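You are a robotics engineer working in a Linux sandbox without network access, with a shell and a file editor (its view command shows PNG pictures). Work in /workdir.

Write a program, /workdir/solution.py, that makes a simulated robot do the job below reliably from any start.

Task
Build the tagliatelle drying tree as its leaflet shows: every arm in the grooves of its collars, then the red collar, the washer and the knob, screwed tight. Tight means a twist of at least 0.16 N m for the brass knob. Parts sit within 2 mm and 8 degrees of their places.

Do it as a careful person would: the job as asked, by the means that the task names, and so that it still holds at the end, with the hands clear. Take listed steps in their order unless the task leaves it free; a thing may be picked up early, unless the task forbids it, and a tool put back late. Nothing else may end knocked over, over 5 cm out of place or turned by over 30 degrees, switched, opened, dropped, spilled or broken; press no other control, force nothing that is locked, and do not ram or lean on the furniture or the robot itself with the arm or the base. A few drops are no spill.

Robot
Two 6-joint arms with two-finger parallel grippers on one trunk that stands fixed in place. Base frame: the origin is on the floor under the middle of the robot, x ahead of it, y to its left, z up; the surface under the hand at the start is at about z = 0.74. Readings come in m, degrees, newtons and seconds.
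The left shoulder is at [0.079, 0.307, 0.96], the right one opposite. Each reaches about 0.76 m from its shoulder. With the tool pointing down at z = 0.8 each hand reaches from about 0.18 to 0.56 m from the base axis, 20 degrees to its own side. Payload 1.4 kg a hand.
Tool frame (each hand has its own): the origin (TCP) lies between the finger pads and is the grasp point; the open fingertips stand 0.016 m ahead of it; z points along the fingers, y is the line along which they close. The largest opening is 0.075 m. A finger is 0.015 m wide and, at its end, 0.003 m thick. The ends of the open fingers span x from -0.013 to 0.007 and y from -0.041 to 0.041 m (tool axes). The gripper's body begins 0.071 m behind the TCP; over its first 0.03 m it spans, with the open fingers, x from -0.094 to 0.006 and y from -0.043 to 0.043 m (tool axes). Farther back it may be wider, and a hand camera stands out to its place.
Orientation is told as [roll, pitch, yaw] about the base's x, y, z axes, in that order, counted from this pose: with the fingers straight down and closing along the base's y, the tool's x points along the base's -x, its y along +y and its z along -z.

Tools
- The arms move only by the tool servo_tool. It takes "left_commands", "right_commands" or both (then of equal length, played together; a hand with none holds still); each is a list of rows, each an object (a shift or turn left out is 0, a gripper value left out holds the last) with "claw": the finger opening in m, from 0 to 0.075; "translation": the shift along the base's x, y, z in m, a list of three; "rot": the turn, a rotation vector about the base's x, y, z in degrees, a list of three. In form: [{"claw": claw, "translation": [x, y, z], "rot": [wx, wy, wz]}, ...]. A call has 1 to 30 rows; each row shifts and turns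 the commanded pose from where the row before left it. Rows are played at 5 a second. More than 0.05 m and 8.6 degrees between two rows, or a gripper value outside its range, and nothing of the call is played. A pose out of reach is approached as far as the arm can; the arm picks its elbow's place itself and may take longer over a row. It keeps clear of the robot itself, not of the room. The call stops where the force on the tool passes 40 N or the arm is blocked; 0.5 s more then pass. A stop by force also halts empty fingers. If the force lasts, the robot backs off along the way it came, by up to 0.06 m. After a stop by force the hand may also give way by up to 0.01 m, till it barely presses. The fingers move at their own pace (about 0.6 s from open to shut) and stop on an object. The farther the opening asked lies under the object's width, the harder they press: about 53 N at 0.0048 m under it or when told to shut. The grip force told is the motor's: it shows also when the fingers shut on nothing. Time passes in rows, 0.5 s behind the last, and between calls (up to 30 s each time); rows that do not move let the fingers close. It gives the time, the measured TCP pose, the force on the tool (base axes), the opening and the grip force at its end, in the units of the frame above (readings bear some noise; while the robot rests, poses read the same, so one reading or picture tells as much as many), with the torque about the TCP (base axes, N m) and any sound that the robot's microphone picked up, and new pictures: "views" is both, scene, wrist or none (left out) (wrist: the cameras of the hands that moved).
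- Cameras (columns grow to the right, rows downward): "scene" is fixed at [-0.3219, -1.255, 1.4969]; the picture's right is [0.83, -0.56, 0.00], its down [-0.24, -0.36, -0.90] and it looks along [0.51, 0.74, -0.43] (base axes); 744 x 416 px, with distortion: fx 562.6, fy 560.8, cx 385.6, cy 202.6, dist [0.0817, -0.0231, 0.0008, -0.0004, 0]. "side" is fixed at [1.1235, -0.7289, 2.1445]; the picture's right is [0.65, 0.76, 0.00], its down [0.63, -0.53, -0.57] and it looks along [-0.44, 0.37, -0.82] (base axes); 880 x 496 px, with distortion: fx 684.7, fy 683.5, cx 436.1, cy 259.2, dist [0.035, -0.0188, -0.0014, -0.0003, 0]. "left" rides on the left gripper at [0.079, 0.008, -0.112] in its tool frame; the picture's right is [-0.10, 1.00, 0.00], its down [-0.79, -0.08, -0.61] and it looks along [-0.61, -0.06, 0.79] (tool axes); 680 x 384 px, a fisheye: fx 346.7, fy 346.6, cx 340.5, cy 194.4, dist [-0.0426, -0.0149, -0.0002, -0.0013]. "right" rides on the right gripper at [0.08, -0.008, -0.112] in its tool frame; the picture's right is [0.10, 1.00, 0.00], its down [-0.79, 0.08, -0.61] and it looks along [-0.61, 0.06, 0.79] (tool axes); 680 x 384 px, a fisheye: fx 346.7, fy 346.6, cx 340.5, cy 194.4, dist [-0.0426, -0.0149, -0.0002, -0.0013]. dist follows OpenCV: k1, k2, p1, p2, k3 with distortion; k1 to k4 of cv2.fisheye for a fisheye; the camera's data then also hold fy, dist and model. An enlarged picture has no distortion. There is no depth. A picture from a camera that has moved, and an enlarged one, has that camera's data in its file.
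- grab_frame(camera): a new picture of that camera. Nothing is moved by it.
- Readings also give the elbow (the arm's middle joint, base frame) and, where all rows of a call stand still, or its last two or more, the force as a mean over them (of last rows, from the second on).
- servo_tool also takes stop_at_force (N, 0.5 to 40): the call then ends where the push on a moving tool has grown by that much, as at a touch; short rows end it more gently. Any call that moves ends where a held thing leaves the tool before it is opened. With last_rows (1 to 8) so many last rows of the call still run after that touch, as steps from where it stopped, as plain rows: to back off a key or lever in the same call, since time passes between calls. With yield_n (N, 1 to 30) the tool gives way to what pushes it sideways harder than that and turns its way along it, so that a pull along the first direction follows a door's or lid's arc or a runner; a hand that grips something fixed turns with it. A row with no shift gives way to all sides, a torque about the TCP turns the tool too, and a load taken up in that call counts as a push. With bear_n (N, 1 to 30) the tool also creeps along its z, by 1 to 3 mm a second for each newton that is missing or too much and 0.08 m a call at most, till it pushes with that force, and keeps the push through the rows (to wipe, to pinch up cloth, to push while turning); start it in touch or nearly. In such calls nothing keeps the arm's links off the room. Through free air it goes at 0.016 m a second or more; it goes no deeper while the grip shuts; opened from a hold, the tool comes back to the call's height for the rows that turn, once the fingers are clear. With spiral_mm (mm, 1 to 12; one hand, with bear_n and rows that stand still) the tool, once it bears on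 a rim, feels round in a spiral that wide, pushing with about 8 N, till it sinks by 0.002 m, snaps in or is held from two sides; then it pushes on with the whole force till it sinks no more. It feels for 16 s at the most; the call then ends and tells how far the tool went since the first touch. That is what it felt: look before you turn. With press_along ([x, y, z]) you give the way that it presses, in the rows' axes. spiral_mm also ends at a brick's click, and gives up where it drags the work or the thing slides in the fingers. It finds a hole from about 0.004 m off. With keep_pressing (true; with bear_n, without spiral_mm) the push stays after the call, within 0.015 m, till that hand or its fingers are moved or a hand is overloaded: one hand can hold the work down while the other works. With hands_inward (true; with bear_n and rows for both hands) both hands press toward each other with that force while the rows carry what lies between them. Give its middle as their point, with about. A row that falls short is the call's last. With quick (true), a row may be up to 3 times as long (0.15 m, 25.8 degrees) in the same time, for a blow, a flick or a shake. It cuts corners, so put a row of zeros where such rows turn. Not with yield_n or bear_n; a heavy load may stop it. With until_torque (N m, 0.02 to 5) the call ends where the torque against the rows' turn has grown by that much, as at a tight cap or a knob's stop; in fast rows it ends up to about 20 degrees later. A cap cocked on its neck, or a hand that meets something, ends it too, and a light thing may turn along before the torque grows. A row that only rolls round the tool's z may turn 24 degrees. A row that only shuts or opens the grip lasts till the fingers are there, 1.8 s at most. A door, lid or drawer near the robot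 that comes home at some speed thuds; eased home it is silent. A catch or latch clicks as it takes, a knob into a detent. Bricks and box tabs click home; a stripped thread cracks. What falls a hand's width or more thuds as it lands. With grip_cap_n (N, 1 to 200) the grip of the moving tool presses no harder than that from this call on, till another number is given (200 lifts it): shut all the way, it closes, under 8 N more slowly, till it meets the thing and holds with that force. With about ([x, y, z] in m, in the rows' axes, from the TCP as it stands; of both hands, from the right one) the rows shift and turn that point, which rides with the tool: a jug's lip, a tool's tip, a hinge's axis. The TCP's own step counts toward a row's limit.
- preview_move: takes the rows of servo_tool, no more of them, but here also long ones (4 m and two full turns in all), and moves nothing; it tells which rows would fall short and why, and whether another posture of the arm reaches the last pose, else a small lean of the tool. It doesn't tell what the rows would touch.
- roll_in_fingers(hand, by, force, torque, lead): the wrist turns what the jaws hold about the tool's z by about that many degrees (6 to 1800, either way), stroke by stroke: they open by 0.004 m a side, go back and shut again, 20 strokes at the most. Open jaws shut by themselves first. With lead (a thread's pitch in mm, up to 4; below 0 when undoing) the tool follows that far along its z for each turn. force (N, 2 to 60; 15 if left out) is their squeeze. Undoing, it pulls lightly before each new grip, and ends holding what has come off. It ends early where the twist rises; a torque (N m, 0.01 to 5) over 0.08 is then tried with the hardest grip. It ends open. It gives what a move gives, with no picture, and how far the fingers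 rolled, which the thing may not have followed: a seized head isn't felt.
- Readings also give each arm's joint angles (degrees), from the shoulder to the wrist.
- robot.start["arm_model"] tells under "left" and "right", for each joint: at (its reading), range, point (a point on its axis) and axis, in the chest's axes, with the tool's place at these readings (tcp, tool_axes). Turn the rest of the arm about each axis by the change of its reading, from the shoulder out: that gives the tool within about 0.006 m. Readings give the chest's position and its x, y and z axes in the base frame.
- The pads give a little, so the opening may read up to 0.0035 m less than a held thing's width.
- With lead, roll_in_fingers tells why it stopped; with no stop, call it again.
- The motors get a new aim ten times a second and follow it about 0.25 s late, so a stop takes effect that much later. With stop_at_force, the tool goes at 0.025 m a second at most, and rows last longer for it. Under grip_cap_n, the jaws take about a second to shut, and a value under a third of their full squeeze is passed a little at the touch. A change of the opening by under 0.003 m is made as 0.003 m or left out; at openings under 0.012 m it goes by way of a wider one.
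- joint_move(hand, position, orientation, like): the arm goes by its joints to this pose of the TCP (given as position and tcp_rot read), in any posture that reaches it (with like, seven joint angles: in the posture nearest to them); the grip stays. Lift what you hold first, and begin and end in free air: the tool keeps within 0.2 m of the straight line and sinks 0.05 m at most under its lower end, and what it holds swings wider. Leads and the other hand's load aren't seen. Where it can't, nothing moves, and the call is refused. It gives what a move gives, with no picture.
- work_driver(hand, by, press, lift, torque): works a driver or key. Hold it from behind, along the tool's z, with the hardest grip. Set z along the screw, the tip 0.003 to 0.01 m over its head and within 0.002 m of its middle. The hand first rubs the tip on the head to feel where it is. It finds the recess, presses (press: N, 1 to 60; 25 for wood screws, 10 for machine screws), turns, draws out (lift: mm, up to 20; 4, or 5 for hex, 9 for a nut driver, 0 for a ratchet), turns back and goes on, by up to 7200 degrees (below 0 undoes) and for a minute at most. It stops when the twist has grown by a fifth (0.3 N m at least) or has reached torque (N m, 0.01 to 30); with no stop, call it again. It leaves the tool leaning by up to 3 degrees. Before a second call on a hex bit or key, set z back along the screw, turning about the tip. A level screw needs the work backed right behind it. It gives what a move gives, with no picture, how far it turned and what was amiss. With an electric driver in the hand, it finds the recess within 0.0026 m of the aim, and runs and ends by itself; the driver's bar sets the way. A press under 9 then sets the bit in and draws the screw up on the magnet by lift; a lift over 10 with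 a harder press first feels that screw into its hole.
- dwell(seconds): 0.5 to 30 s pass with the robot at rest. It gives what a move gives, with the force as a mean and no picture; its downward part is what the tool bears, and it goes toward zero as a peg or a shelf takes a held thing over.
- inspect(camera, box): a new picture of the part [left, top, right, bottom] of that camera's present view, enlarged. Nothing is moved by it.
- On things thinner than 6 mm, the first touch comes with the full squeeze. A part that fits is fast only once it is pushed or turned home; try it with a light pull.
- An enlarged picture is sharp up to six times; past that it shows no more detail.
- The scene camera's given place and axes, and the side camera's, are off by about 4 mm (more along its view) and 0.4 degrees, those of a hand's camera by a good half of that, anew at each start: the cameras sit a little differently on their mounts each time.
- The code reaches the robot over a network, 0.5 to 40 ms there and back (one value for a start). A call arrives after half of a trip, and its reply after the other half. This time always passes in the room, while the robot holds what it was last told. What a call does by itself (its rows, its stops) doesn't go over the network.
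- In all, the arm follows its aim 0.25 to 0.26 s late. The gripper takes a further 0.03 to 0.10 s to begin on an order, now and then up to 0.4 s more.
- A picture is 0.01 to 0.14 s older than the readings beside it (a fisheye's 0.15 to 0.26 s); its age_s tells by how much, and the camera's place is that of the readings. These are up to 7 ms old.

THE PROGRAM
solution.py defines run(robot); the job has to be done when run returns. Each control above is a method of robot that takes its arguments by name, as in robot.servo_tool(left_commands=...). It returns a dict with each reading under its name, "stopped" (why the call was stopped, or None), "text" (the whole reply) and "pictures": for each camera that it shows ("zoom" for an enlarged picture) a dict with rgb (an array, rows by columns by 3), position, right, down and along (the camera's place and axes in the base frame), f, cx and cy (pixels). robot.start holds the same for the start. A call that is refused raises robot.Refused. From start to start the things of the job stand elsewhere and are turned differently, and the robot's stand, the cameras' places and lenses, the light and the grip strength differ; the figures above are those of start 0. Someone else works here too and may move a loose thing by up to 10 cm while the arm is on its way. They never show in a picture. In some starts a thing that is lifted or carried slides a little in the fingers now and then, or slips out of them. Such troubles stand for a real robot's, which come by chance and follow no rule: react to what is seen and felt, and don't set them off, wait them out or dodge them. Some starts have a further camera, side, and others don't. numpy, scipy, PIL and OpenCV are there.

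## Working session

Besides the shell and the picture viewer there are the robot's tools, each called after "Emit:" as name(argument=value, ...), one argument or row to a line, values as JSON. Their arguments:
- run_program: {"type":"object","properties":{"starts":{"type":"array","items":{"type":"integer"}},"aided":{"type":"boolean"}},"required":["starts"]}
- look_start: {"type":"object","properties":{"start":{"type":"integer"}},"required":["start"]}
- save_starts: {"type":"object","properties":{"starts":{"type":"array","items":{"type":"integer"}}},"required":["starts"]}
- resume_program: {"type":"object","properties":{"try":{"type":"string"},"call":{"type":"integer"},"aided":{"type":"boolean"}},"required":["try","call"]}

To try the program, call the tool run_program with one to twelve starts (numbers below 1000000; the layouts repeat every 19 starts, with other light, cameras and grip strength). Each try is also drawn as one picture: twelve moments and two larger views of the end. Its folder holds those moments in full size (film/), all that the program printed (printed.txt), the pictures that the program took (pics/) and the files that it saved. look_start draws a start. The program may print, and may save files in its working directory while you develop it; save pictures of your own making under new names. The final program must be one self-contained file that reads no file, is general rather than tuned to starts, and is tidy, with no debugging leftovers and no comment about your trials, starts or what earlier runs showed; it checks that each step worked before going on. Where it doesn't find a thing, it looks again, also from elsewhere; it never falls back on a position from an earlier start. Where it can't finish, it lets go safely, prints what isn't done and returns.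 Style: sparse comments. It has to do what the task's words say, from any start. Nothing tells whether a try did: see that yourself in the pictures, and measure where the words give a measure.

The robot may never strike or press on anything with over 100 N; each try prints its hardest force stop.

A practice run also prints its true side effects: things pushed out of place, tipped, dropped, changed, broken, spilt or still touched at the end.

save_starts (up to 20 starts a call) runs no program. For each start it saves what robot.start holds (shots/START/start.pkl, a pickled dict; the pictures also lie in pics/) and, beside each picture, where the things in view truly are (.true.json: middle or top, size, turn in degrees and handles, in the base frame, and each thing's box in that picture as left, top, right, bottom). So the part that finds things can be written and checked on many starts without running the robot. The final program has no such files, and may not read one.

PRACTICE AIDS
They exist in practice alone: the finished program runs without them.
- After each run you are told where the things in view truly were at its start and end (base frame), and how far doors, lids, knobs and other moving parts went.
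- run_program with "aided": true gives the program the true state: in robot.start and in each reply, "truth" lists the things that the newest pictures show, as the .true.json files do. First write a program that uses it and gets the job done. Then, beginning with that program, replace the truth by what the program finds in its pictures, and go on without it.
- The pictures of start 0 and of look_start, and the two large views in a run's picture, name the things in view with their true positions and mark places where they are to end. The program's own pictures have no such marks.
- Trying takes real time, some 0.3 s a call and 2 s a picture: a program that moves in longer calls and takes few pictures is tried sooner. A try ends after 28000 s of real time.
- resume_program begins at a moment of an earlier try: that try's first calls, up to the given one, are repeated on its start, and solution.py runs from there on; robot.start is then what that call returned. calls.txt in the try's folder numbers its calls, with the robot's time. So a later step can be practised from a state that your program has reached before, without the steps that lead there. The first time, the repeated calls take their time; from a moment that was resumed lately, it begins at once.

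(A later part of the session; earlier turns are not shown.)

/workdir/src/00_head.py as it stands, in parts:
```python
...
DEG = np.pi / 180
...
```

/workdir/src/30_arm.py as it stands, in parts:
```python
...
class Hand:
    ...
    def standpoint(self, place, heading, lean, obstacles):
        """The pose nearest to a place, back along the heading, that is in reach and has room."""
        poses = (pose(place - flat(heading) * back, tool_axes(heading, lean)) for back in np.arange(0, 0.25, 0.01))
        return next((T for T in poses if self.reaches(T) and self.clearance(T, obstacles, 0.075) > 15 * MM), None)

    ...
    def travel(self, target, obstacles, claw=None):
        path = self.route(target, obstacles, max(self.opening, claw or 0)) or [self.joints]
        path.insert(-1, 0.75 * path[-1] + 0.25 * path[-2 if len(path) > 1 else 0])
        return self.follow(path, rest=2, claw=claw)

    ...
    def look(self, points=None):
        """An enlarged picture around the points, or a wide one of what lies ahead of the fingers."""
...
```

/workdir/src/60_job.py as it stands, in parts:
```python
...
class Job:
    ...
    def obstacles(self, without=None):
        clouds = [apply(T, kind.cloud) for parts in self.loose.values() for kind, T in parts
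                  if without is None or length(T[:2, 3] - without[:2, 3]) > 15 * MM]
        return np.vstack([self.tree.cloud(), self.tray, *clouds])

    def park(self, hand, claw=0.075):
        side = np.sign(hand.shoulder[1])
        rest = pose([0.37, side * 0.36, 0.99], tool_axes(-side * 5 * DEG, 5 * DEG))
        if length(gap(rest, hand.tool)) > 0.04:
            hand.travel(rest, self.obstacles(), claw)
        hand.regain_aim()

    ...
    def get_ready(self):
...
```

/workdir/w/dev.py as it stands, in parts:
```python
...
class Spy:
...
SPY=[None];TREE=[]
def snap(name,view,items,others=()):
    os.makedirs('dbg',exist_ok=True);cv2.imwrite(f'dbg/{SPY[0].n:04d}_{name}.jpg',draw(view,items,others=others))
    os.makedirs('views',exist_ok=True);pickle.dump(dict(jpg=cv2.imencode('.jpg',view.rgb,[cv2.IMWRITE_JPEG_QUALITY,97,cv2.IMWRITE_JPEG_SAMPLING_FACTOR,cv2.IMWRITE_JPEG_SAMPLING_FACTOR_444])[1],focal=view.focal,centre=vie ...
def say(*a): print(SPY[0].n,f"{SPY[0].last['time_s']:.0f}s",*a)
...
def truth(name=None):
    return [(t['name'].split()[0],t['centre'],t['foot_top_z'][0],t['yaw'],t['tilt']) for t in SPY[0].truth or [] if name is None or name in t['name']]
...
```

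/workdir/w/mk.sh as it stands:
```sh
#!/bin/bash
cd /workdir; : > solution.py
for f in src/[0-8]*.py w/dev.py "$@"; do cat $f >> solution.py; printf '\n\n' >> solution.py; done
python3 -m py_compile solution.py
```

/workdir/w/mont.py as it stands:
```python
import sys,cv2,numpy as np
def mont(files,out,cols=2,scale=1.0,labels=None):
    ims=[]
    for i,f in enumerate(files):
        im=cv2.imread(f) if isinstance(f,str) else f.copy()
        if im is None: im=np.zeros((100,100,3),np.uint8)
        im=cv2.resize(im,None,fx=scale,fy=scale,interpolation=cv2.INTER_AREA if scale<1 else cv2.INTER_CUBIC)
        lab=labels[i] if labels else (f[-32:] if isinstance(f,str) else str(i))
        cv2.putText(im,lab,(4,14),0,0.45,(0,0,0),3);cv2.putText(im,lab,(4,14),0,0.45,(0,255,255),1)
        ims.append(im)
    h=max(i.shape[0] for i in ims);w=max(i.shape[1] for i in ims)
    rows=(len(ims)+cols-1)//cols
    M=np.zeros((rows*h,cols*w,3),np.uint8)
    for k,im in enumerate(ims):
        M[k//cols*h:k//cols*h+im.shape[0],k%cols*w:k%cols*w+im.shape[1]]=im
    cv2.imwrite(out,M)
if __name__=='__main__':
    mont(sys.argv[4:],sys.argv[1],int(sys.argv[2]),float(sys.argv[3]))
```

View /workdir/w/m1.png

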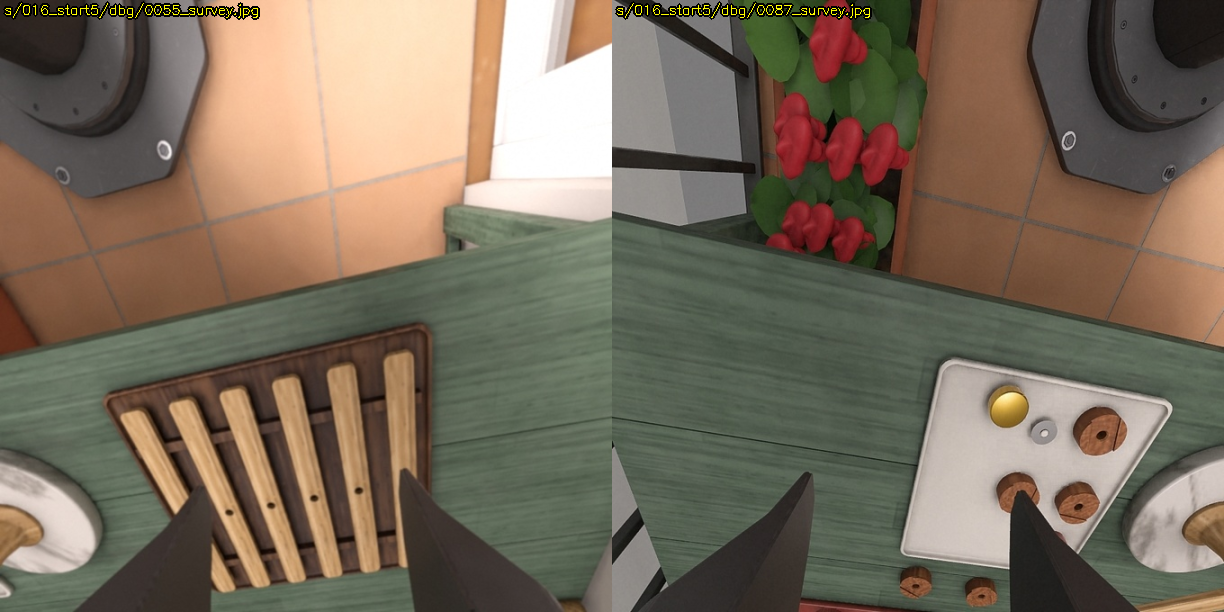

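```bash
cd /workdir; cat > w/x5.py <<'E'
def run(robot):
    robot=SPY[0]=Spy(robot)
    job=Job(robot);job.get_ready()
    job.park(job.left)
    for hand in (job.right,job.left):
        s=np.sign(hand.shoulder[1])
        for place,heading,lean in (((.36,.33,1.0),0,30),((.42,.44,.97),8,25),((.36,.22,1.02),-25,30)):
            T=hand.standpoint(np.array(place)*[1,s,1],s*heading*DEG,lean*DEG,job.obstacles())
            hand.travel(T,job.obstacles(),0.075)
            v=hand.look();robot.grab_frame(camera='scene');tr={str(t['centre']):t for t in robot.truth}
            robot.grab_frame(camera=hand.side);tr.update({str(t['centre']):t for t in robot.truth});robot.truth=list(tr.values())
            snap('survey'+hand.side,v,[])
        job.park(hand)
    say('end',job.tree.place,truth('foot'))
E
w/mk.sh w/x5.py
```

```text
(no output)
```

Emit:
run_program(
  starts=[0,1,2,3,4,6,7,8,9,10,11,12],
  aided=true,
)

```text
start 0: the program ran to its end; ended at 128 s after 82 calls; force stops 0; side effects: none; picture: runs/017_start0/film.png
truly, at the start (base frame, m): marble tree foot middle [0.503, -0.122, 0.876], turned 166.0 degrees; drying arm middle [0.433, 0.272, 0.761], turned 1.0 degrees; drying arm middle [0.434, 0.224, 0.761], turned 1.0 degrees; drying arm middle [0.436, 0.176, 0.761], turned 1.0 degrees; drying arm middle [0.437, 0.128, 0.761], turned 1.0 degrees; drying arm middle [0.438, 0.08, 0.761], turned 1.0 degrees; drying arm middle [0.439, 0.032, 0.761], turned 1.0 degrees; grooved collar middle [0.436, -0.557, 0.751], turned 37.0 degrees; grooved collar middle [0.613, -0.492, 0.751], turned -81.0 degrees; grooved collar middle [0.394, -0.301, 0.756], turned -133.0 degrees; grooved collar middle [0.414, -0.429, 0.756], turned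 -145.0 degrees; grooved collar middle [0.323, -0.329, 0.756], turned -106.0 degrees; red top collar middle [0.487, -0.317, 0.752], turned -70.0 degrees; wide washer middle [0.343, -0.385, 0.755], turned -90.0 degrees; brass knob middle [0.351, -0.465, 0.756], turned 100.0 degrees; collar tray middle [0.415, -0.385, 0.748], turned -90.0 degrees
truly, at the end (base frame, m): marble tree foot middle [0.446, -0.119, 0.877], turned 155.0 degrees; drying arm middle [0.433, 0.272, 0.761], turned 1.0 degrees; drying arm middle [0.434, 0.224, 0.761], turned 1.0 degrees; drying arm middle [0.436, 0.176, 0.761], turned 1.0 degrees; drying arm middle [0.437, 0.128, 0.761], turned 1.0 degrees; drying arm middle [0.438, 0.08, 0.761], turned 1.0 degrees; drying arm middle [0.439, 0.032, 0.761], turned 1.0 degrees; grooved collar middle [0.436, -0.557, 0.751], turned 37.0 degrees; grooved collar middle [0.613, -0.492, 0.751], turned -81.0 degrees; grooved collar middle [0.394, -0.301, 0.756], turned -133.0 degrees; grooved collar middle [0.414, -0.429, 0.756], turned -145.0 degrees; grooved collar middle [0.323, -0.329, 0.756], turned -106.0 degrees; red top collar middle [0.487, -0.317, 0.752], turned -70.0 degrees; wide washer middle [0.343, -0.385, 0.755], turned -90.0 degrees; brass knob middle [0.351, -0.465, 0.756], turned 100.0 degrees; collar tray middle [0.415, -0.385, 0.748], turned -90.0 degrees
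19 29s calibrated right [ 504.65 -123.13] [2.45 1.43 0.92 0.64 0.22 0.71 0.82 1.19 1.28] 
   fingers [0.02 0.07 0.08] [-1.74 -2.01  4.02] wrist [-1.81  0.53  0.73] tool [-0.33 -0.26  0.17]
19 29s foot to [ 0.46 -0.11  0.74] from [ 0.5  -0.12  0.74]
21 32s tree 0.88 [-1.16  0.08 -0.16] [('marble', [0.503, -0.122, 0.876], 0.74, 166.0, 0)]
23 36s foot grip 0.0366 [ 4.26 -0.15  3.77 -0.11 -0.92  0.13]
24 38s drag [ 25.48 -12.88   4.16  -0.12  -1.83  -1.82] [11.9 -0.2 -5.1] 0.0366
25 40s drag [  1.89 -10.2    3.56  -0.19  -2.29  -4.91] [10.6 -2.7 -0.5] 0.0363
26 42s drag [-2.57 -8.4   3.45 -0.41 -2.41 -7.03] [ -2.5 -12.    3.3] 0.0363
27 44s drag [-3.8  -6.69  4.19 -1.42 -2.41 -8.06] [ -6.4 -14.6   6.2] 0.0363
31 48s tree 0.88 [-3.77 -0.88 -0.02] [('marble', [0.446, -0.119, 0.877], 0.74, 155.0, 0)]
51 88s calibrated left [ 442.84 -126.47] [1.6  0.93 0.39 0.36 1.05 3.31 1.28 1.   7.62] 
   fingers [0.11 0.25 0.06] [-2.64 -1.63 -0.34] wrist [ 2.   -2.31  6.73] tool [-0.19 -0.2   0.1 ]
53 92s groove 0.83 -25.514318997802512 [('marble', [0.446, -0.119, 0.877], 0.74, 155.0, 0)]
55 96s groove 0.82 -24.90826980666854 [('marble', [0.446, -0.119, 0.877], 0.74, 155.0, 0)]
82 128s end [ 0.45 -0.12  0.74] [('marble', [0.446, -0.119, 0.877], 0.74, 155.0, 0)]

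start 1: the program ran to its end; ended at 105 s after 69 calls; force stops 0; side effects: none; picture: runs/017_start1/film.png
truly, at the start (base frame, m): marble tree foot middle [0.473, -0.089, 0.876], turned 173.0 degrees; drying arm middle [0.537, 0.307, 0.761], turned 1.0 degrees; drying arm middle [0.538, 0.259, 0.761], turned 1.0 degrees; drying arm middle [0.539, 0.211, 0.761], turned 1.0 degrees; drying arm middle [0.54, 0.164, 0.761], turned 1.0 degrees; drying arm middle [0.541, 0.116, 0.761], turned 1.0 degrees; drying arm middle [0.541, 0.068, 0.761], turned 1.0 degrees; grooved collar middle [0.596, -0.333, 0.756], turned 49.0 degrees; grooved collar middle [0.67, -0.453, 0.751], turned 15.0 degrees; grooved collar middle [0.44, -0.255, 0.756], turned 93.0 degrees; grooved collar middle [0.51, -0.329, 0.756], turned -15.0 degrees; grooved collar middle [0.494, -0.393, 0.756], turned 7.0 degrees; red top collar middle [0.535, -0.246, 0.752], turned 21.0 degrees; wide washer middle [0.438, -0.33, 0.755], turned -90.0 degrees; brass knob middle [0.487, -0.501, 0.751], turned -52.0 degrees; collar tray middle [0.51, -0.329, 0.748], turned -90.0 degrees
truly, at the end (base frame, m): marble tree foot middle [0.473, -0.089, 0.876], turned 173.0 degrees; drying arm middle [0.537, 0.307, 0.761], turned 1.0 degrees; drying arm middle [0.538, 0.259, 0.761], turned 1.0 degrees; drying arm middle [0.539, 0.211, 0.761], turned 1.0 degrees; drying arm middle [0.54, 0.164, 0.761], turned 1.0 degrees; drying arm middle [0.541, 0.116, 0.761], turned 1.0 degrees; drying arm middle [0.541, 0.068, 0.761], turned 1.0 degrees; grooved collar middle [0.596, -0.333, 0.756], turned 49.0 degrees; grooved collar middle [0.67, -0.453, 0.751], turned 15.0 degrees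; grooved collar middle [0.44, -0.255, 0.756], turned 93.0 degrees; grooved collar middle [0.51, -0.329, 0.756], turned -15.0 degrees; grooved collar middle [0.494, -0.393, 0.756], turned 7.0 degrees; red top collar middle [0.535, -0.246, 0.752], turned 21.0 degrees; wide washer middle [0.438, -0.33, 0.755], turned -90.0 degrees; brass knob middle [0.487, -0.501, 0.751], turned -52.0 degrees; collar tray middle [0.51, -0.329, 0.748], turned -90.0 degrees
19 30s calibrated right [472.76 -86.51] [1.11 0.99 0.92 0.35 0.32 0.51 1.97 0.19 2.02] 
   fingers [0.1  0.2  0.13] [-1.49 -0.66  0.73] wrist [ 1.9   0.23 -2.02] tool [-0.1   0.04  0.17]
19 30s foot to [ 0.48 -0.08  0.74] from [ 0.47 -0.09  0.74]
38 65s calibrated left [475.48 -87.63] [8.32 0.91 2.35 4.8  0.62 3.53 1.95 0.84 7.28] 
   fingers [0.11 0.18 0.23] [ 2.25  2.62 -0.1 ] wrist [-0.91  1.96  0.92] tool [-0.26 -0.16  0.25]
40 69s groove 0.80 -6.4223581537374725 [('marble', [0.473, -0.089, 0.876], 0.74, 173.0, 0)]
42 74s groove 0.83 -6.194999408019485 [('marble', [0.473, -0.089, 0.876], 0.74, 173.0, 0)]
69 105s end [ 0.47 -0.09  0.74] [('marble', [0.473, -0.089, 0.876], 0.74, 173.0, 0)]

start 2: the program ran to its end; ended at 126 s after 80 calls; force stops 0; side effects: none; picture: runs/017_start2/film.png
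truly, at the start (base frame, m): marble tree foot middle [0.596, -0.029, 0.876], turned -75.0 degrees; drying arm middle [0.579, 0.362, 0.761], turned -1.0 degrees; drying arm middle [0.579, 0.314, 0.761], turned -1.0 degrees; drying arm middle [0.578, 0.266, 0.761], turned -1.0 degrees; drying arm middle [0.577, 0.218, 0.761], turned -1.0 degrees; drying arm middle [0.576, 0.17, 0.761], turned -1.0 degrees; drying arm middle [0.575, 0.122, 0.761], turned -1.0 degrees; grooved collar middle [0.746, -0.387, 0.751], turned -8.0 degrees; grooved collar middle [0.54, -0.477, 0.751], turned 14.0 degrees; grooved collar middle [0.511, -0.202, 0.756], turned 70.0 degrees; grooved collar middle [0.565, -0.285, 0.756], turned -15.0 degrees; grooved collar middle [0.565, -0.353, 0.756], turned -60.0 degrees; red top collar middle [0.637, -0.217, 0.752], turned -70.0 degrees; wide washer middle [0.493, -0.285, 0.755], turned -90.0 degrees; brass knob middle [0.433, -0.362, 0.754], turned 173.0 degrees; collar tray middle [0.565, -0.285, 0.748], turned -90.0 degrees
truly, at the end (base frame, m): marble tree foot middle [0.513, -0.04, 0.877], turned -74.0 degrees; drying arm middle [0.579, 0.362, 0.761], turned -1.0 degrees; drying arm middle [0.579, 0.314, 0.761], turned -1.0 degrees; drying arm middle [0.578, 0.266, 0.761], turned -1.0 degrees; drying arm middle [0.577, 0.218, 0.761], turned -1.0 degrees; drying arm middle [0.576, 0.17, 0.761], turned -1.0 degrees; drying arm middle [0.575, 0.122, 0.761], turned -1.0 degrees; grooved collar middle [0.746, -0.387, 0.751], turned -8.0 degrees; grooved collar middle [0.54, -0.477, 0.751], turned 14.0 degrees; grooved collar middle [0.511, -0.202, 0.756], turned 70.0 degrees; grooved collar middle [0.565, -0.285, 0.756], turned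 -15.0 degrees; grooved collar middle [0.565, -0.353, 0.756], turned -60.0 degrees; red top collar middle [0.637, -0.217, 0.752], turned -70.0 degrees; wide washer middle [0.493, -0.285, 0.755], turned -90.0 degrees; brass knob middle [0.433, -0.362, 0.754], turned 173.0 degrees; collar tray middle [0.565, -0.285, 0.748], turned -90.0 degrees
19 33s calibrated right [598.58 -32.88] [2.54 2.13 0.64 0.31 0.45 0.77 3.15 2.75 4.35] 
   fingers [0.05 0.19 0.06] [ 1.63 -0.82 -2.79] wrist [-2.86  0.05  0.98] tool [-0.36  0.24 -0.07]
19 33s foot to [ 0.52 -0.04  0.74] from [ 0.6  -0.03  0.74]
21 35s tree 0.89 [-0.28  1.06 -0.73] [('marble', [0.596, -0.029, 0.876], 0.74, -75.0, 0)]
23 39s foot grip 0.0366 [ 2.29 -0.67  3.05 -0.07 -0.55  0.15]
24 41s drag [59.99  3.07  2.95  0.4  -2.28  0.31] [14.7  4.1 -6.8] 0.0363
25 43s drag [28.22 -0.42  2.99  0.37 -3.01 -0.59] [12.8  4.3 -8.4] 0.0354
26 45s drag [ 1.35 -1.85  2.65  0.35 -3.65 -1.78] [ 12.4   3.3 -10.7] 0.0347
30 50s tree 0.90 [-2.28  0.22 -1.22] [('marble', [0.513, -0.04, 0.877], 0.74, -74.0, 0)]
49 86s calibrated left [513.97 -43.  ] [1.79 0.37 0.84 4.68 0.58 2.63 0.99 0.33 4.55] 
   fingers [0.06 0.14 0.04] [ 1.34 -0.8   4.62] wrist [ 2.82  2.66 -5.67] tool [-0.04 -0.04 -0.13]
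51 90s groove 0.82 -73.31667965148334 [('marble', [0.513, -0.04, 0.877], 0.74, -74.0, 0)]
53 94s groove 0.77 -72.95406514977151 [('marble', [0.513, -0.04, 0.877], 0.74, -74.0, 0)]
80 126s end [ 0.51 -0.04  0.74] [('marble', [0.513, -0.04, 0.877], 0.74, -74.0, 0)]

start 3: the program ran to its end; ended at 128 s after 82 calls; force stops 0; side effects: none; picture: runs/017_start3/film.png
truly, at the start (base frame, m): marble tree foot middle [0.567, -0.12, 0.876], turned 91.0 degrees; drying arm middle [0.477, 0.259, 0.761], turned 0.0 degrees; drying arm middle [0.477, 0.211, 0.761], turned 0.0 degrees; drying arm middle [0.476, 0.163, 0.761], turned 0.0 degrees; drying arm middle [0.476, 0.115, 0.761], turned 0.0 degrees; drying arm middle [0.476, 0.067, 0.761], turned 0.0 degrees; drying arm middle [0.475, 0.019, 0.761], turned 0.0 degrees; grooved collar middle [0.613, -0.419, 0.751], turned 158.0 degrees; grooved collar middle [0.542, -0.54, 0.751], turned 100.0 degrees; grooved collar middle [0.394, -0.311, 0.756], turned -94.0 degrees; grooved collar middle [0.45, -0.371, 0.756], turned -20.0 degrees; grooved collar middle [0.443, -0.439, 0.756], turned -65.0 degrees; red top collar middle [0.528, -0.31, 0.752], turned -75.0 degrees; wide washer middle [0.378, -0.364, 0.755], turned -95.0 degrees; brass knob middle [0.372, -0.426, 0.756], turned -95.0 degrees; collar tray middle [0.45, -0.371, 0.748], turned -95.0 degrees
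truly, at the end (base frame, m): marble tree foot middle [0.45, -0.123, 0.877], turned 98.0 degrees; drying arm middle [0.477, 0.259, 0.761], turned 0.0 degrees; drying arm middle [0.477, 0.211, 0.761], turned 0.0 degrees; drying arm middle [0.476, 0.163, 0.761], turned 0.0 degrees; drying arm middle [0.476, 0.115, 0.761], turned 0.0 degrees; drying arm middle [0.476, 0.067, 0.761], turned 0.0 degrees; drying arm middle [0.475, 0.019, 0.761], turned 0.0 degrees; grooved collar middle [0.613, -0.419, 0.751], turned 158.0 degrees; grooved collar middle [0.542, -0.54, 0.751], turned 100.0 degrees; grooved collar middle [0.394, -0.311, 0.756], turned -94.0 degrees; grooved collar middle [0.45, -0.371, 0.756], turned -20.0 degrees; grooved collar middle [0.443, -0.439, 0.756], turned -65.0 degrees; red top collar middle [0.528, -0.31, 0.752], turned -75.0 degrees; wide washer middle [0.378, -0.364, 0.755], turned -95.0 degrees; brass knob middle [0.372, -0.426, 0.756], turned -95.0 degrees; collar tray middle [0.45, -0.371, 0.748], turned -95.0 degrees
19 31s calibrated right [ 564.79 -114.97] [2.19 1.8  0.34 0.25 0.98 1.15 2.65 0.62 3.94] 
   fingers [0.09 0.18 0.06] [ 0.3  -0.56  0.25] wrist [ 3.64  1.35 -2.8 ] tool [-0.1  -0.02 -0.06]
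19 31s foot to [ 0.45 -0.11  0.74] from [ 0.56 -0.11  0.74]
21 34s tree 0.89 [-0.81  0.65 -0.38] [('marble', [0.567, -0.12, 0.876], 0.74, 91.0, 0)]
23 38s foot grip 0.0365 [ 4.01 -1.02  3.42 -0.12 -0.63 -0.18]
24 40s drag [91.05  1.71  4.51  0.03 -2.03  0.91] [13.1  2.4 -6.6] 0.0362
25 42s drag [56.49  1.42  4.26  0.04 -2.69  0.58] [11.2  2.2 -9.1] 0.0357
26 44s drag [19.58 -0.53  4.5   0.03 -2.76 -0.04] [  9.5   2.2 -11.9] 0.0355
27 46s drag [-0.8  -1.06  4.51  0.08 -2.57 -0.54] [  8.7   2.3 -11.3] 0.0355
31 50s tree 0.90 [-1.91  0.03 -0.75] [('marble', [0.45, -0.123, 0.877], 0.74, 98.0, 0)]
51 88s calibrated left [ 449.93 -124.95] [0.67 2.21 0.31 0.78 1.13 4.07 1.03 0.15 2.42] 
   fingers [0.23 0.32 0.51] [ 1.18 -0.3  -0.81] wrist [-0.75 -1.59 -0.6 ] tool [-0.15  0.05 -0.09]
53 92s groove 0.83 -81.95596473539788 [('marble', [0.45, -0.123, 0.877], 0.74, 98.0, 0)]
55 97s groove 0.79 -81.67546342988963 [('marble', [0.45, -0.123, 0.877], 0.74, 98.0, 0)]
82 128s end [ 0.45 -0.12  0.74] [('marble', [0.45, -0.123, 0.877], 0.74, 98.0, 0)]

start 4: the program ran to its end; ended at 104 s after 69 calls; force stops 0; side effects: none; picture: runs/017_start4/film.png
truly, at the start (base frame, m): marble tree foot middle [0.512, -0.004, 0.876], turned -178.0 degrees; drying arm middle [0.552, 0.421, 0.761], turned 1.0 degrees; drying arm middle [0.554, 0.373, 0.761], turned 1.0 degrees; drying arm middle [0.555, 0.325, 0.761], turned 1.0 degrees; drying arm middle [0.556, 0.278, 0.761], turned 1.0 degrees; drying arm middle [0.557, 0.23, 0.761], turned 1.0 degrees; drying arm middle [0.558, 0.182, 0.761], turned 1.0 degrees; grooved collar middle [0.692, -0.23, 0.751], turned 116.0 degrees; grooved collar middle [0.69, -0.358, 0.751], turned -165.0 degrees; grooved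 collar middle [0.572, -0.209, 0.756], turned 179.0 degrees; grooved collar middle [0.501, -0.265, 0.756], turned -10.0 degrees; grooved collar middle [0.507, -0.333, 0.756], turned -55.0 degrees; red top collar middle [0.416, -0.211, 0.752], turned 129.0 degrees; wide washer middle [0.429, -0.272, 0.755], turned -85.0 degrees; brass knob middle [0.407, -0.326, 0.756], turned 93.0 degrees; collar tray middle [0.501, -0.265, 0.748], turned -85.0 degrees
truly, at the end (base frame, m): marble tree foot middle [0.512, -0.004, 0.876], turned -178.0 degrees; drying arm middle [0.552, 0.421, 0.761], turned 1.0 degrees; drying arm middle [0.554, 0.373, 0.761], turned 1.0 degrees; drying arm middle [0.555, 0.325, 0.761], turned 1.0 degrees; drying arm middle [0.556, 0.278, 0.761], turned 1.0 degrees; drying arm middle [0.557, 0.23, 0.761], turned 1.0 degrees; drying arm middle [0.558, 0.182, 0.761], turned 1.0 degrees; grooved collar middle [0.692, -0.23, 0.751], turned 116.0 degrees; grooved collar middle [0.69, -0.358, 0.751], turned -165.0 degrees; grooved collar middle [0.572, -0.209, 0.756], turned 179.0 degrees; grooved collar middle [0.501, -0.265, 0.756], turned -10.0 degrees; grooved collar middle [0.507, -0.333, 0.756], turned -55.0 degrees; red top collar middle [0.416, -0.211, 0.752], turned 129.0 degrees; wide washer middle [0.429, -0.272, 0.755], turned -85.0 degrees; brass knob middle [0.407, -0.326, 0.756], turned 93.0 degrees; collar tray middle [0.501, -0.265, 0.748], turned -85.0 degrees
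19 31s calibrated right [514.09  -3.81] [1.04 1.48 0.79 0.53 4.23 0.61 1.89 0.17 1.9 ] 
   fingers [0.1  0.15 0.07] [ 0.05 -2.    0.15] wrist [ 0.25  2.34 -1.51] tool [-0.39  0.09  0.1 ]
19 31s foot to [ 0.52 -0.    0.74] from [ 0.51 -0.    0.74]
38 64s calibrated left [513.03  -5.03] [ 1.72  1.14  0.42  4.97  0.9   8.54 19.27  2.42  5.88] 
   fingers [0.09 0.28 0.1 ] [ 0.18 -1.47 -0.59] wrist [ 2.77  2.35 -4.8 ] tool [ 0.49  0.02 -0.54]
40 69s groove 0.78 2.522760104165398 [('marble', [0.512, -0.004, 0.876], 0.74, -178.0, 0)]
42 73s groove 0.78 2.790248942989445 [('marble', [0.512, -0.004, 0.876], 0.74, -178.0, 0)]
69 104s end [ 0.51 -0.    0.74] [('marble', [0.512, -0.004, 0.876], 0.74, -178.0, 0)]

start 6: the program ran to its end; ended at 129 s after 82 calls; force stops 0; side effects: none; picture: runs/017_start6/film.png
truly, at the start (base frame, m): marble tree foot middle [0.607, 0.057, 0.876], turned -101.0 degrees; drying arm middle [0.546, 0.461, 0.761], turned 3.0 degrees; drying arm middle [0.549, 0.413, 0.761], turned 3.0 degrees; drying arm middle [0.551, 0.366, 0.761], turned 3.0 degrees; drying arm middle [0.554, 0.318, 0.761], turned 3.0 degrees; drying arm middle [0.556, 0.27, 0.761], turned 3.0 degrees; drying arm middle [0.559, 0.222, 0.761], turned 3.0 degrees; grooved collar middle [0.683, -0.176, 0.751], turned 85.0 degrees; grooved collar middle [0.71, -0.264, 0.751], turned 12.0 degrees; grooved collar middle [0.452, -0.132, 0.756], turned 113.0 degrees; grooved collar middle [0.51, -0.202, 0.756], turned -14.0 degrees; grooved collar middle [0.511, -0.27, 0.756], turned -59.0 degrees; red top collar middle [0.581, -0.172, 0.752], turned 137.0 degrees; wide washer middle [0.438, -0.203, 0.755], turned -89.0 degrees; brass knob middle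 [0.439, -0.265, 0.756], turned -89.0 degrees; drying arm tray middle [0.552, 0.342, 0.748], turned -87.0 degrees
truly, at the end (base frame, m): marble tree foot middle [0.473, 0.016, 0.877], turned -95.0 degrees; drying arm middle [0.546, 0.461, 0.761], turned 3.0 degrees; drying arm middle [0.549, 0.413, 0.761], turned 3.0 degrees; drying arm middle [0.551, 0.366, 0.761], turned 3.0 degrees; drying arm middle [0.554, 0.318, 0.761], turned 3.0 degrees; drying arm middle [0.556, 0.27, 0.761], turned 3.0 degrees; drying arm middle [0.559, 0.222, 0.761], turned 3.0 degrees; grooved collar middle [0.683, -0.176, 0.751], turned 85.0 degrees; grooved collar middle [0.71, -0.264, 0.751], turned 12.0 degrees; grooved collar middle [0.452, -0.132, 0.756], turned 113.0 degrees; grooved collar middle [0.51, -0.202, 0.756], turned -14.0 degrees; grooved collar middle [0.511, -0.27, 0.756], turned -59.0 degrees; red top collar middle [0.581, -0.172, 0.752], turned 137.0 degrees; wide washer middle [0.438, -0.203, 0.755], turned -89.0 degrees; brass knob middle [0.439, -0.265, 0.756], turned -89.0 degrees; drying arm tray middle [0.552, 0.342, 0.748], turned -87.0 degrees
19 34s calibrated right [606.21  62.91] [1.22 4.58 0.65 0.3  5.89 0.76 4.15 1.22 5.27] 
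   fingers [0.06 0.17 0.08] [ 0.38 -1.4   2.62] wrist [ 2.73 -0.5   2.1 ] tool [-0.39  0.52  0.03]
19 34s foot to [0.47 0.03 0.74] from [0.61 0.06 0.74]
21 36s tree 0.89 [-1.23  0.51 -0.55] [('marble', [0.607, 0.057, 0.876], 0.74, -101.0, 0)]
23 40s foot grip 0.0358 [ 1.48 -1.05  3.49  0.02 -0.54 -0.08]
24 42s drag [112.63  34.96   4.9    1.    -3.19   1.03] [13.5  7.8 -8.1] 0.0349
25 44s drag [81.04 23.63  5.01  1.34 -3.81  0.2 ] [11.3  7.6 -9.2] 0.0346
26 46s drag [47.9  10.92  4.96  1.3  -3.59 -0.54] [ 9.3  6.1 -9.5] 0.0346
27 48s drag [13.35  1.22  5.36  1.23 -3.32 -1.44] [ 10.    5.4 -10.4] 0.0346
28 50s drag [ 1.03 -1.16  5.04  1.28 -3.38 -1.73] [ 10.7   4.9 -10.6] 0.0346
32 54s tree 0.91 [-0.77 -0.37  0.13] [('marble', [0.473, 0.016, 0.877], 0.74, -95.0, 0)]
51 90s calibrated left [472.45  10.61] [1.4  1.   0.19 0.78 1.03 1.49 0.54 0.65 1.63] 
   fingers [0.1  0.23 0.06] [-4.53  0.39  2.87] wrist [2.7  1.84 2.05] tool [ 0.03 -0.34 -0.07]
53 94s groove 0.81 85.81283481285539 [('marble', [0.473, 0.016, 0.877], 0.74, -95.0, 0)]
55 98s groove 0.80 86.05936872433317 [('marble', [0.473, 0.016, 0.877], 0.74, -95.0, 0)]
82 129s end [0.47 0.02 0.74] [('marble', [0.473, 0.016, 0.877], 0.74, -95.0, 0)]

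start 7: the program ran to its end; ended at 103 s after 69 calls; force stops 0; side effects: none; picture: runs/017_start7/film.png
truly, at the start (base frame, m): marble tree foot middle [0.505, -0.078, 0.876], turned -95.0 degrees; drying arm middle [0.44, 0.32, 0.761], turned 0.0 degrees; drying arm middle [0.44, 0.272, 0.761], turned 0.0 degrees; drying arm middle [0.44, 0.224, 0.761], turned 0.0 degrees; drying arm middle [0.44, 0.176, 0.761], turned 0.0 degrees; drying arm middle [0.44, 0.128, 0.761], turned 0.0 degrees; drying arm middle [0.44, 0.08, 0.761], turned 0.0 degrees; grooved collar middle [0.419, -0.489, 0.751], turned 134.0 degrees; grooved collar middle [0.584, -0.439, 0.751], turned -112.0 degrees; grooved collar middle [0.396, -0.246, 0.756], turned -105.0 degrees; grooved collar middle [0.329, -0.386, 0.756], turned 132.0 degrees; grooved collar middle [0.408, -0.382, 0.756], turned -55.0 degrees; red top collar middle [0.468, -0.24, 0.752], turned -65.0 degrees; wide washer middle [0.33, -0.321, 0.755], turned -85.0 degrees; brass knob middle [0.309, -0.244, 0.756], turned 126.0 degrees; collar tray middle [0.402, -0.314, 0.748], turned -85.0 degrees
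truly, at the end (base frame, m): marble tree foot middle [0.505, -0.078, 0.876], turned -95.0 degrees; drying arm middle [0.44, 0.32, 0.761], turned 0.0 degrees; drying arm middle [0.44, 0.272, 0.761], turned 0.0 degrees; drying arm middle [0.44, 0.224, 0.761], turned 0.0 degrees; drying arm middle [0.44, 0.176, 0.761], turned 0.0 degrees; drying arm middle [0.44, 0.128, 0.761], turned 0.0 degrees; drying arm middle [0.44, 0.08, 0.761], turned 0.0 degrees; grooved collar middle [0.419, -0.489, 0.751], turned 134.0 degrees; grooved collar middle [0.584, -0.439, 0.751], turned -112.0 degrees; grooved collar middle [0.396, -0.246, 0.756], turned -105.0 degrees; grooved collar middle [0.329, -0.386, 0.756], turned 132.0 degrees; grooved collar middle [0.408, -0.382, 0.756], turned -55.0 degrees; red top collar middle [0.468, -0.24, 0.752], turned -65.0 degrees; wide washer middle [0.33, -0.321, 0.755], turned -85.0 degrees; brass knob middle [0.309, -0.244, 0.756], turned 126.0 degrees; collar tray middle [0.402, -0.314, 0.748], turned -85.0 degrees
19 29s calibrated right [506.67 -78.78] [1.05 0.66 0.48 0.3  0.14 1.16 1.55 0.6  2.15] 
   fingers [0.03 0.16 0.05] [-1.97 -0.98  4.13] wrist [-0.55  0.94 -1.09] tool [-0.11  0.11  0.1 ]
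19 29s foot to [ 0.51 -0.08  0.74] from [ 0.51 -0.08  0.74]
38 63s calibrated left [506.09 -80.97] [0.71 0.48 0.77 1.12 0.15 0.84 0.82 0.13 3.36] 
   fingers [0.1  0.21 0.11] [ 1.37  0.86 -0.21] wrist [ 0.43 -1.56  0.84] tool [-0.17  0.14 -0.03]
40 68s groove 0.80 85.05107666906777 [('marble', [0.505, -0.078, 0.876], 0.74, -95.0, 0)]
42 72s groove 0.76 85.5740592117788 [('marble', [0.505, -0.078, 0.876], 0.74, -95.0, 0)]
69 103s end [ 0.51 -0.08  0.74] [('marble', [0.505, -0.078, 0.876], 0.74, -95.0, 0)]

start 8: the program ran to its end; ended at 103 s after 69 calls; force stops 0; side effects: none; picture: runs/017_start8/film.png
truly, at the start (base frame, m): marble tree foot middle [0.469, -0.033, 0.876], turned -112.0 degrees; drying arm middle [0.484, 0.375, 0.761], turned 1.0 degrees; drying arm middle [0.484, 0.327, 0.761], turned 1.0 degrees; drying arm middle [0.485, 0.279, 0.761], turned 1.0 degrees; drying arm middle [0.486, 0.231, 0.761], turned 1.0 degrees; drying arm middle [0.486, 0.183, 0.761], turned 1.0 degrees; drying arm middle [0.487, 0.135, 0.761], turned 1.0 degrees; grooved collar middle [0.656, -0.273, 0.751], turned -84.0 degrees; grooved collar middle [0.628, -0.444, 0.751], turned -74.0 degrees; grooved collar middle [0.412, -0.207, 0.756], turned -97.0 degrees; grooved collar middle [0.465, -0.285, 0.756], turned -15.0 degrees; grooved collar middle [0.465, -0.353, 0.756], turned -60.0 degrees; red top collar middle [0.537, -0.217, 0.752], turned -70.0 degrees; wide washer middle [0.393, -0.285, 0.755], turned -90.0 degrees; brass knob middle [0.393, -0.347, 0.756], turned -90.0 degrees; collar tray middle [0.465, -0.285, 0.748], turned -90.0 degrees
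truly, at the end (base frame, m): marble tree foot middle [0.469, -0.033, 0.876], turned -112.0 degrees; drying arm middle [0.484, 0.375, 0.761], turned 1.0 degrees; drying arm middle [0.484, 0.327, 0.761], turned 1.0 degrees; drying arm middle [0.485, 0.279, 0.761], turned 1.0 degrees; drying arm middle [0.486, 0.231, 0.761], turned 1.0 degrees; drying arm middle [0.486, 0.183, 0.761], turned 1.0 degrees; drying arm middle [0.487, 0.135, 0.761], turned 1.0 degrees; grooved collar middle [0.656, -0.273, 0.751], turned -84.0 degrees; grooved collar middle [0.628, -0.444, 0.751], turned -74.0 degrees; grooved collar middle [0.412, -0.207, 0.756], turned -97.0 degrees; grooved collar middle [0.465, -0.285, 0.756], turned -15.0 degrees; grooved collar middle [0.465, -0.353, 0.756], turned -60.0 degrees; red top collar middle [0.537, -0.217, 0.752], turned -70.0 degrees; wide washer middle [0.393, -0.285, 0.755], turned -90.0 degrees; brass knob middle [0.393, -0.347, 0.756], turned -90.0 degrees; collar tray middle [0.465, -0.285, 0.748], turned -90.0 degrees
19 29s calibrated right [467.74 -28.74] [1.91 1.37 0.27 0.49 4.06 1.54 3.59 0.8  1.62] 
   fingers [0.05 0.19 0.09] [1.66 2.11 0.56] wrist [ 3.39  2.22 -0.6 ] tool [-0.11 -0.03 -0.01]
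19 29s foot to [ 0.47 -0.03  0.74] from [ 0.47 -0.03  0.74]
38 64s calibrated left [466.06 -41.57] [5.65 3.37 1.28 0.45 0.63 3.16 1.24 0.21 2.74] 
   fingers [0.15 0.14 0.26] [ 2.62 -1.28  1.93] wrist [ 4.62 -0.94 -2.14] tool [ 0.   -0.06 -0.08]
40 68s groove 0.77 68.09966010280783 [('marble', [0.469, -0.033, 0.876], 0.74, -112.0, 0)]
42 72s groove 0.76 68.0878438554238 [('marble', [0.469, -0.033, 0.876], 0.74, -112.0, 0)]
69 103s end [ 0.47 -0.03  0.74] [('marble', [0.469, -0.033, 0.876], 0.74, -112.0, 0)]

start 9: the program ran to its end; ended at 104 s after 69 calls; force stops 0; side effects: none; picture: runs/017_start9/film.png
truly, at the start (base frame, m): marble tree foot middle [0.494, -0.072, 0.876], turned 15.0 degrees; drying arm middle [0.54, 0.32, 0.761], turned 0.0 degrees; drying arm middle [0.54, 0.272, 0.761], turned 0.0 degrees; drying arm middle [0.54, 0.224, 0.761], turned 0.0 degrees; drying arm middle [0.54, 0.176, 0.761], turned 0.0 degrees; drying arm middle [0.54, 0.128, 0.761], turned 0.0 degrees; drying arm middle [0.54, 0.08, 0.761], turned 0.0 degrees; grooved collar middle [0.69, -0.343, 0.751], turned 91.0 degrees; grooved collar middle [0.696, -0.479, 0.751], turned -143.0 degrees; grooved collar middle [0.514, -0.263, 0.756], turned -110.0 degrees; grooved collar middle [0.514, -0.331, 0.756], turned -15.0 degrees; grooved collar middle [0.515, -0.399, 0.756], turned -60.0 degrees; red top collar middle [0.603, -0.298, 0.752], turned 151.0 degrees; wide washer middle [0.442, -0.332, 0.755], turned -90.0 degrees; brass knob middle [0.413, -0.273, 0.756], turned 25.0 degrees; collar tray middle [0.514, -0.331, 0.748], turned -90.0 degrees
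truly, at the end (base frame, m): marble tree foot middle [0.494, -0.072, 0.876], turned 15.0 degrees; drying arm middle [0.54, 0.32, 0.761], turned 0.0 degrees; drying arm middle [0.54, 0.272, 0.761], turned 0.0 degrees; drying arm middle [0.54, 0.224, 0.761], turned 0.0 degrees; drying arm middle [0.54, 0.176, 0.761], turned 0.0 degrees; drying arm middle [0.54, 0.128, 0.761], turned 0.0 degrees; drying arm middle [0.54, 0.08, 0.761], turned 0.0 degrees; grooved collar middle [0.69, -0.343, 0.751], turned 91.0 degrees; grooved collar middle [0.696, -0.479, 0.751], turned -143.0 degrees; grooved collar middle [0.514, -0.263, 0.756], turned -110.0 degrees; grooved collar middle [0.514, -0.331, 0.756], turned -15.0 degrees; grooved collar middle [0.515, -0.399, 0.756], turned -60.0 degrees; red top collar middle [0.603, -0.298, 0.752], turned 151.0 degrees; wide washer middle [0.442, -0.332, 0.755], turned -90.0 degrees; brass knob middle [0.413, -0.273, 0.756], turned 25.0 degrees; collar tray middle [0.514, -0.331, 0.748], turned -90.0 degrees
19 29s calibrated right [496.29 -74.22] [0.4  0.63 0.74 0.52 0.4  0.72 0.18 0.8  0.77] 
   fingers [0.04 0.19 0.07] [-0.44  0.6   1.1 ] wrist [-2.35  0.3  -0.28] tool [-0.33 -0.11  0.31]
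19 29s foot to [ 0.5  -0.07  0.74] from [ 0.5  -0.07  0.74]
38 64s calibrated left [496.05 -69.84] [1.07 1.36 1.9  3.19 0.56 1.37 0.25 0.12 3.11] 
   fingers [0.12 0.16 0.06] [ 0.86 -0.72  1.41] wrist [-3.84 -1.7  -1.19] tool [ 0.08 -0.18 -0.04]
40 68s groove 0.81 14.391892539001676 [('marble', [0.494, -0.072, 0.876], 0.74, 15.0, 0)]
42 73s groove 0.79 14.311559878575594 [('marble', [0.494, -0.072, 0.876], 0.74, 15.0, 0)]
69 104s end [ 0.5  -0.07  0.74] [('marble', [0.494, -0.072, 0.876], 0.74, 15.0, 0)]

start 10: the program ran to its end; ended at 103 s after 69 calls; force stops 0; side effects: none; picture: runs/017_start10/film.png
truly, at the start (base frame, m): marble tree foot middle [0.48, -0.012, 0.876], turned -96.0 degrees; drying arm middle [0.469, 0.373, 0.761], turned -1.0 degrees; drying arm middle [0.468, 0.325, 0.761], turned -1.0 degrees; drying arm middle [0.467, 0.277, 0.761], turned -1.0 degrees; drying arm middle [0.466, 0.229, 0.761], turned -1.0 degrees; drying arm middle [0.465, 0.181, 0.761], turned -1.0 degrees; drying arm middle [0.464, 0.133, 0.761], turned -1.0 degrees; grooved collar middle [0.618, -0.327, 0.751], turned -9.0 degrees; grooved collar middle [0.526, -0.366, 0.756], turned -42.0 degrees; grooved collar middle [0.459, -0.228, 0.756], turned -112.0 degrees; grooved collar middle [0.457, -0.295, 0.756], turned -17.0 degrees; grooved collar middle [0.454, -0.363, 0.756], turned -62.0 degrees; red top collar middle [0.535, -0.214, 0.752], turned 45.0 degrees; wide washer middle [0.385, -0.293, 0.755], turned -92.0 degrees; brass knob middle [0.388, -0.234, 0.756], turned 97.0 degrees; collar tray middle [0.457, -0.295, 0.748], turned -92.0 degrees
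truly, at the end (base frame, m): marble tree foot middle [0.48, -0.012, 0.876], turned -96.0 degrees; drying arm middle [0.469, 0.373, 0.761], turned -1.0 degrees; drying arm middle [0.468, 0.325, 0.761], turned -1.0 degrees; drying arm middle [0.467, 0.277, 0.761], turned -1.0 degrees; drying arm middle [0.466, 0.229, 0.761], turned -1.0 degrees; drying arm middle [0.465, 0.181, 0.761], turned -1.0 degrees; drying arm middle [0.464, 0.133, 0.761], turned -1.0 degrees; grooved collar middle [0.618, -0.327, 0.751], turned -9.0 degrees; grooved collar middle [0.526, -0.366, 0.756], turned -42.0 degrees; grooved collar middle [0.459, -0.228, 0.756], turned -112.0 degrees; grooved collar middle [0.457, -0.295, 0.756], turned -17.0 degrees; grooved collar middle [0.454, -0.363, 0.756], turned -62.0 degrees; red top collar middle [0.535, -0.214, 0.752], turned 45.0 degrees; wide washer middle [0.385, -0.293, 0.755], turned -92.0 degrees; brass knob middle [0.388, -0.234, 0.756], turned 97.0 degrees; collar tray middle [0.457, -0.295, 0.748], turned -92.0 degrees
19 30s calibrated right [482.69 -14.15] [0.64 1.8  0.67 0.26 1.58 0.16 0.98 0.75 2.17] 
   fingers [0.08 0.12 0.07] [-1.97 -1.24  1.84] wrist [-2.26  1.33  0.34] tool [-0.45  0.06  0.3 ]
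19 30s foot to [ 0.49 -0.01  0.74] from [ 0.48 -0.01  0.74]
38 64s calibrated left [482.36  -9.56] [0.75 1.38 0.96 3.05 0.2  3.84 5.36 1.28 5.68] 
   fingers [0.09 0.14 0.03] [-0.94 -0.17  0.71] wrist [-2.    1.19 -4.48] tool [-0.08 -0.08 -0.04]
40 68s groove 0.80 84.407967368958 [('marble', [0.48, -0.012, 0.876], 0.74, -96.0, 0)]
42 73s groove 0.78 84.62685126111768 [('marble', [0.48, -0.012, 0.876], 0.74, -96.0, 0)]
69 103s end [ 0.48 -0.01  0.74] [('marble', [0.48, -0.012, 0.876], 0.74, -96.0, 0)]

start 11: the program ran to its end; ended at 123 s after 80 calls; force stops 0; side effects: none; picture: runs/017_start11/film.png
truly, at the start (base frame, m): marble tree foot middle [0.601, -0.052, 0.876], turned -81.0 degrees; drying arm middle [0.551, 0.372, 0.761], turned 0.0 degrees; drying arm middle [0.551, 0.324, 0.761], turned 0.0 degrees; drying arm middle [0.551, 0.276, 0.761], turned 0.0 degrees; drying arm middle [0.552, 0.228, 0.761], turned 0.0 degrees; drying arm middle [0.552, 0.18, 0.761], turned 0.0 degrees; drying arm middle [0.552, 0.132, 0.761], turned 0.0 degrees; grooved collar middle [0.544, -0.435, 0.751], turned -166.0 degrees; grooved collar middle [0.677, -0.397, 0.751], turned 38.0 degrees; grooved collar middle [0.408, -0.201, 0.756], turned 136.0 degrees; grooved collar middle [0.501, -0.28, 0.756], turned -15.0 degrees; grooved collar middle [0.501, -0.348, 0.756], turned -60.0 degrees; red top collar middle [0.573, -0.212, 0.752], turned -70.0 degrees; wide washer middle [0.429, -0.28, 0.755], turned -90.0 degrees; brass knob middle [0.418, -0.372, 0.756], turned 151.0 degrees; collar tray middle [0.501, -0.28, 0.748], turned -90.0 degrees
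truly, at the end (base frame, m): marble tree foot middle [0.517, -0.053, 0.877], turned -79.0 degrees; drying arm middle [0.551, 0.372, 0.761], turned 0.0 degrees; drying arm middle [0.551, 0.324, 0.761], turned 0.0 degrees; drying arm middle [0.551, 0.276, 0.761], turned 0.0 degrees; drying arm middle [0.552, 0.228, 0.761], turned 0.0 degrees; drying arm middle [0.552, 0.18, 0.761], turned 0.0 degrees; drying arm middle [0.552, 0.132, 0.761], turned 0.0 degrees; grooved collar middle [0.544, -0.435, 0.751], turned -166.0 degrees; grooved collar middle [0.677, -0.397, 0.751], turned 38.0 degrees; grooved collar middle [0.408, -0.201, 0.756], turned 136.0 degrees; grooved collar middle [0.501, -0.28, 0.756], turned -15.0 degrees; grooved collar middle [0.501, -0.348, 0.756], turned -60.0 degrees; red top collar middle [0.573, -0.212, 0.752], turned -70.0 degrees; wide washer middle [0.429, -0.28, 0.755], turned -90.0 degrees; brass knob middle [0.418, -0.372, 0.756], turned 151.0 degrees; collar tray middle [0.501, -0.28, 0.748], turned -90.0 degrees
19 32s calibrated right [600.07 -46.91] [4.14 0.96 0.67 0.45 1.76 0.43 1.88 0.68 4.39] 
   fingers [0.09 0.14 0.05] [ 4.76 -2.31  0.18] wrist [2.78 0.39 2.13] tool [-0.02 -0.05 -0.23]
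19 32s foot to [ 0.52 -0.04  0.74] from [ 0.6  -0.05  0.74]
21 34s tree 0.90 [-1.14  0.57 -0.3 ] [('marble', [0.601, -0.052, 0.876], 0.74, -81.0, 0)]
23 38s foot grip 0.0364 [ 2.65  0.08  3.56 -0.   -0.68  0.11]
24 40s drag [63.05 -5.81  4.66  0.41 -2.5  -0.19] [14.3  4.3 -7.5] 0.0361
25 42s drag [30.71 -6.57  4.57  0.47 -3.7  -1.75] [11.3  3.6 -3.6] 0.0347
26 44s drag [ 0.92 -4.14  4.95  0.41 -4.02 -3.59] [10.8  2.3 -3.7] 0.0342
30 49s tree 0.90 [-1.25 -1.17 -0.04] [('marble', [0.517, -0.053, 0.877], 0.74, -79.0, 0)]
49 84s calibrated left [515.97 -58.35] [0.38 0.99 9.54 0.16 0.62 2.27 2.48 6.11 5.19] 
   fingers [0.08 0.23 0.06] [-2.06 -2.34  3.08] wrist [ 0.94 -2.22  0.29] tool [-0.54  0.16  0.25]
51 88s groove 0.80 -79.25314338015554 [('marble', [0.517, -0.053, 0.877], 0.74, -79.0, 0)]
53 93s groove 0.73 -78.69963153951123 [('marble', [0.517, -0.053, 0.877], 0.74, -79.0, 0)]
80 123s end [ 0.51 -0.05  0.74] [('marble', [0.517, -0.053, 0.877], 0.74, -79.0, 0)]

start 12: the program ran to its end; ended at 102 s after 69 calls; force stops 0; side effects: none; picture: runs/017_start12/film.png
truly, at the start (base frame, m): marble tree foot middle [0.489, -0.09, 0.876], turned -152.0 degrees; drying arm middle [0.54, 0.32, 0.761], turned 0.0 degrees; drying arm middle [0.54, 0.272, 0.761], turned 0.0 degrees; drying arm middle [0.54, 0.224, 0.761], turned 0.0 degrees; drying arm middle [0.54, 0.176, 0.761], turned 0.0 degrees; drying arm middle [0.54, 0.128, 0.761], turned 0.0 degrees; drying arm middle [0.54, 0.08, 0.761], turned 0.0 degrees; grooved collar middle [0.631, -0.471, 0.751], turned 55.0 degrees; grooved collar middle [0.699, -0.413, 0.751], turned -98.0 degrees; grooved collar middle [0.515, -0.267, 0.756], turned -110.0 degrees; grooved collar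 middle [0.51, -0.415, 0.756], turned 138.0 degrees; grooved collar middle [0.429, -0.276, 0.756], turned -8.0 degrees; red top collar middle [0.587, -0.267, 0.752], turned -70.0 degrees; wide washer middle [0.443, -0.335, 0.755], turned -90.0 degrees; brass knob middle [0.413, -0.4, 0.756], turned -90.0 degrees; collar tray middle [0.515, -0.335, 0.748], turned -90.0 degrees
truly, at the end (base frame, m): marble tree foot middle [0.489, -0.09, 0.876], turned -152.0 degrees; drying arm middle [0.54, 0.32, 0.761], turned 0.0 degrees; drying arm middle [0.54, 0.272, 0.761], turned 0.0 degrees; drying arm middle [0.54, 0.224, 0.761], turned 0.0 degrees; drying arm middle [0.54, 0.176, 0.761], turned 0.0 degrees; drying arm middle [0.54, 0.128, 0.761], turned 0.0 degrees; drying arm middle [0.54, 0.08, 0.761], turned 0.0 degrees; grooved collar middle [0.631, -0.471, 0.751], turned 55.0 degrees; grooved collar middle [0.699, -0.413, 0.751], turned -98.0 degrees; grooved collar middle [0.515, -0.267, 0.756], turned -110.0 degrees; grooved collar middle [0.51, -0.415, 0.756], turned 138.0 degrees; grooved collar middle [0.429, -0.276, 0.756], turned -8.0 degrees; red top collar middle [0.587, -0.267, 0.752], turned -70.0 degrees; wide washer middle [0.443, -0.335, 0.755], turned -90.0 degrees; brass knob middle [0.413, -0.4, 0.756], turned -90.0 degrees; collar tray middle [0.515, -0.335, 0.748], turned -90.0 degrees
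19 29s calibrated right [490.39 -88.81] [1.97 3.22 0.24 2.09 1.62 1.46 1.78 0.82 1.99] 
   fingers [0.05 0.19 0.06] [-1.51 -2.9   0.83] wrist [-0.47  0.33 -2.04] tool [-0.27  0.14  0.66]
19 29s foot to [ 0.49 -0.09  0.74] from [ 0.49 -0.09  0.74]
38 64s calibrated left [492.69 -86.16] [0.72 1.12 1.51 3.08 0.71 1.54 0.25 0.33 1.76] 
   fingers [0.09 0.11 0.1 ] [ 1.67  0.44 -0.45] wrist [-3.12  0.12 -2.13] tool [-0.13  0.08 -0.07]
40 68s groove 0.77 28.895957810127378 [('marble', [0.489, -0.09, 0.876], 0.74, -152.0, 0)]
42 72s groove 0.76 28.400118689472116 [('marble', [0.489, -0.09, 0.876], 0.74, -152.0, 0)]
69 102s end [ 0.49 -0.09  0.74] [('marble', [0.489, -0.09, 0.876], 0.74, -152.0, 0)]
```

```bash
cd /workdir; python3 w/mont.py w/m1.png 3 0.62 $(ls runs/017_start2/dbg/*survey*.jpg) $(ls runs/017_start0/dbg/*surveyright.jpg)
```

```text
(no output)
```

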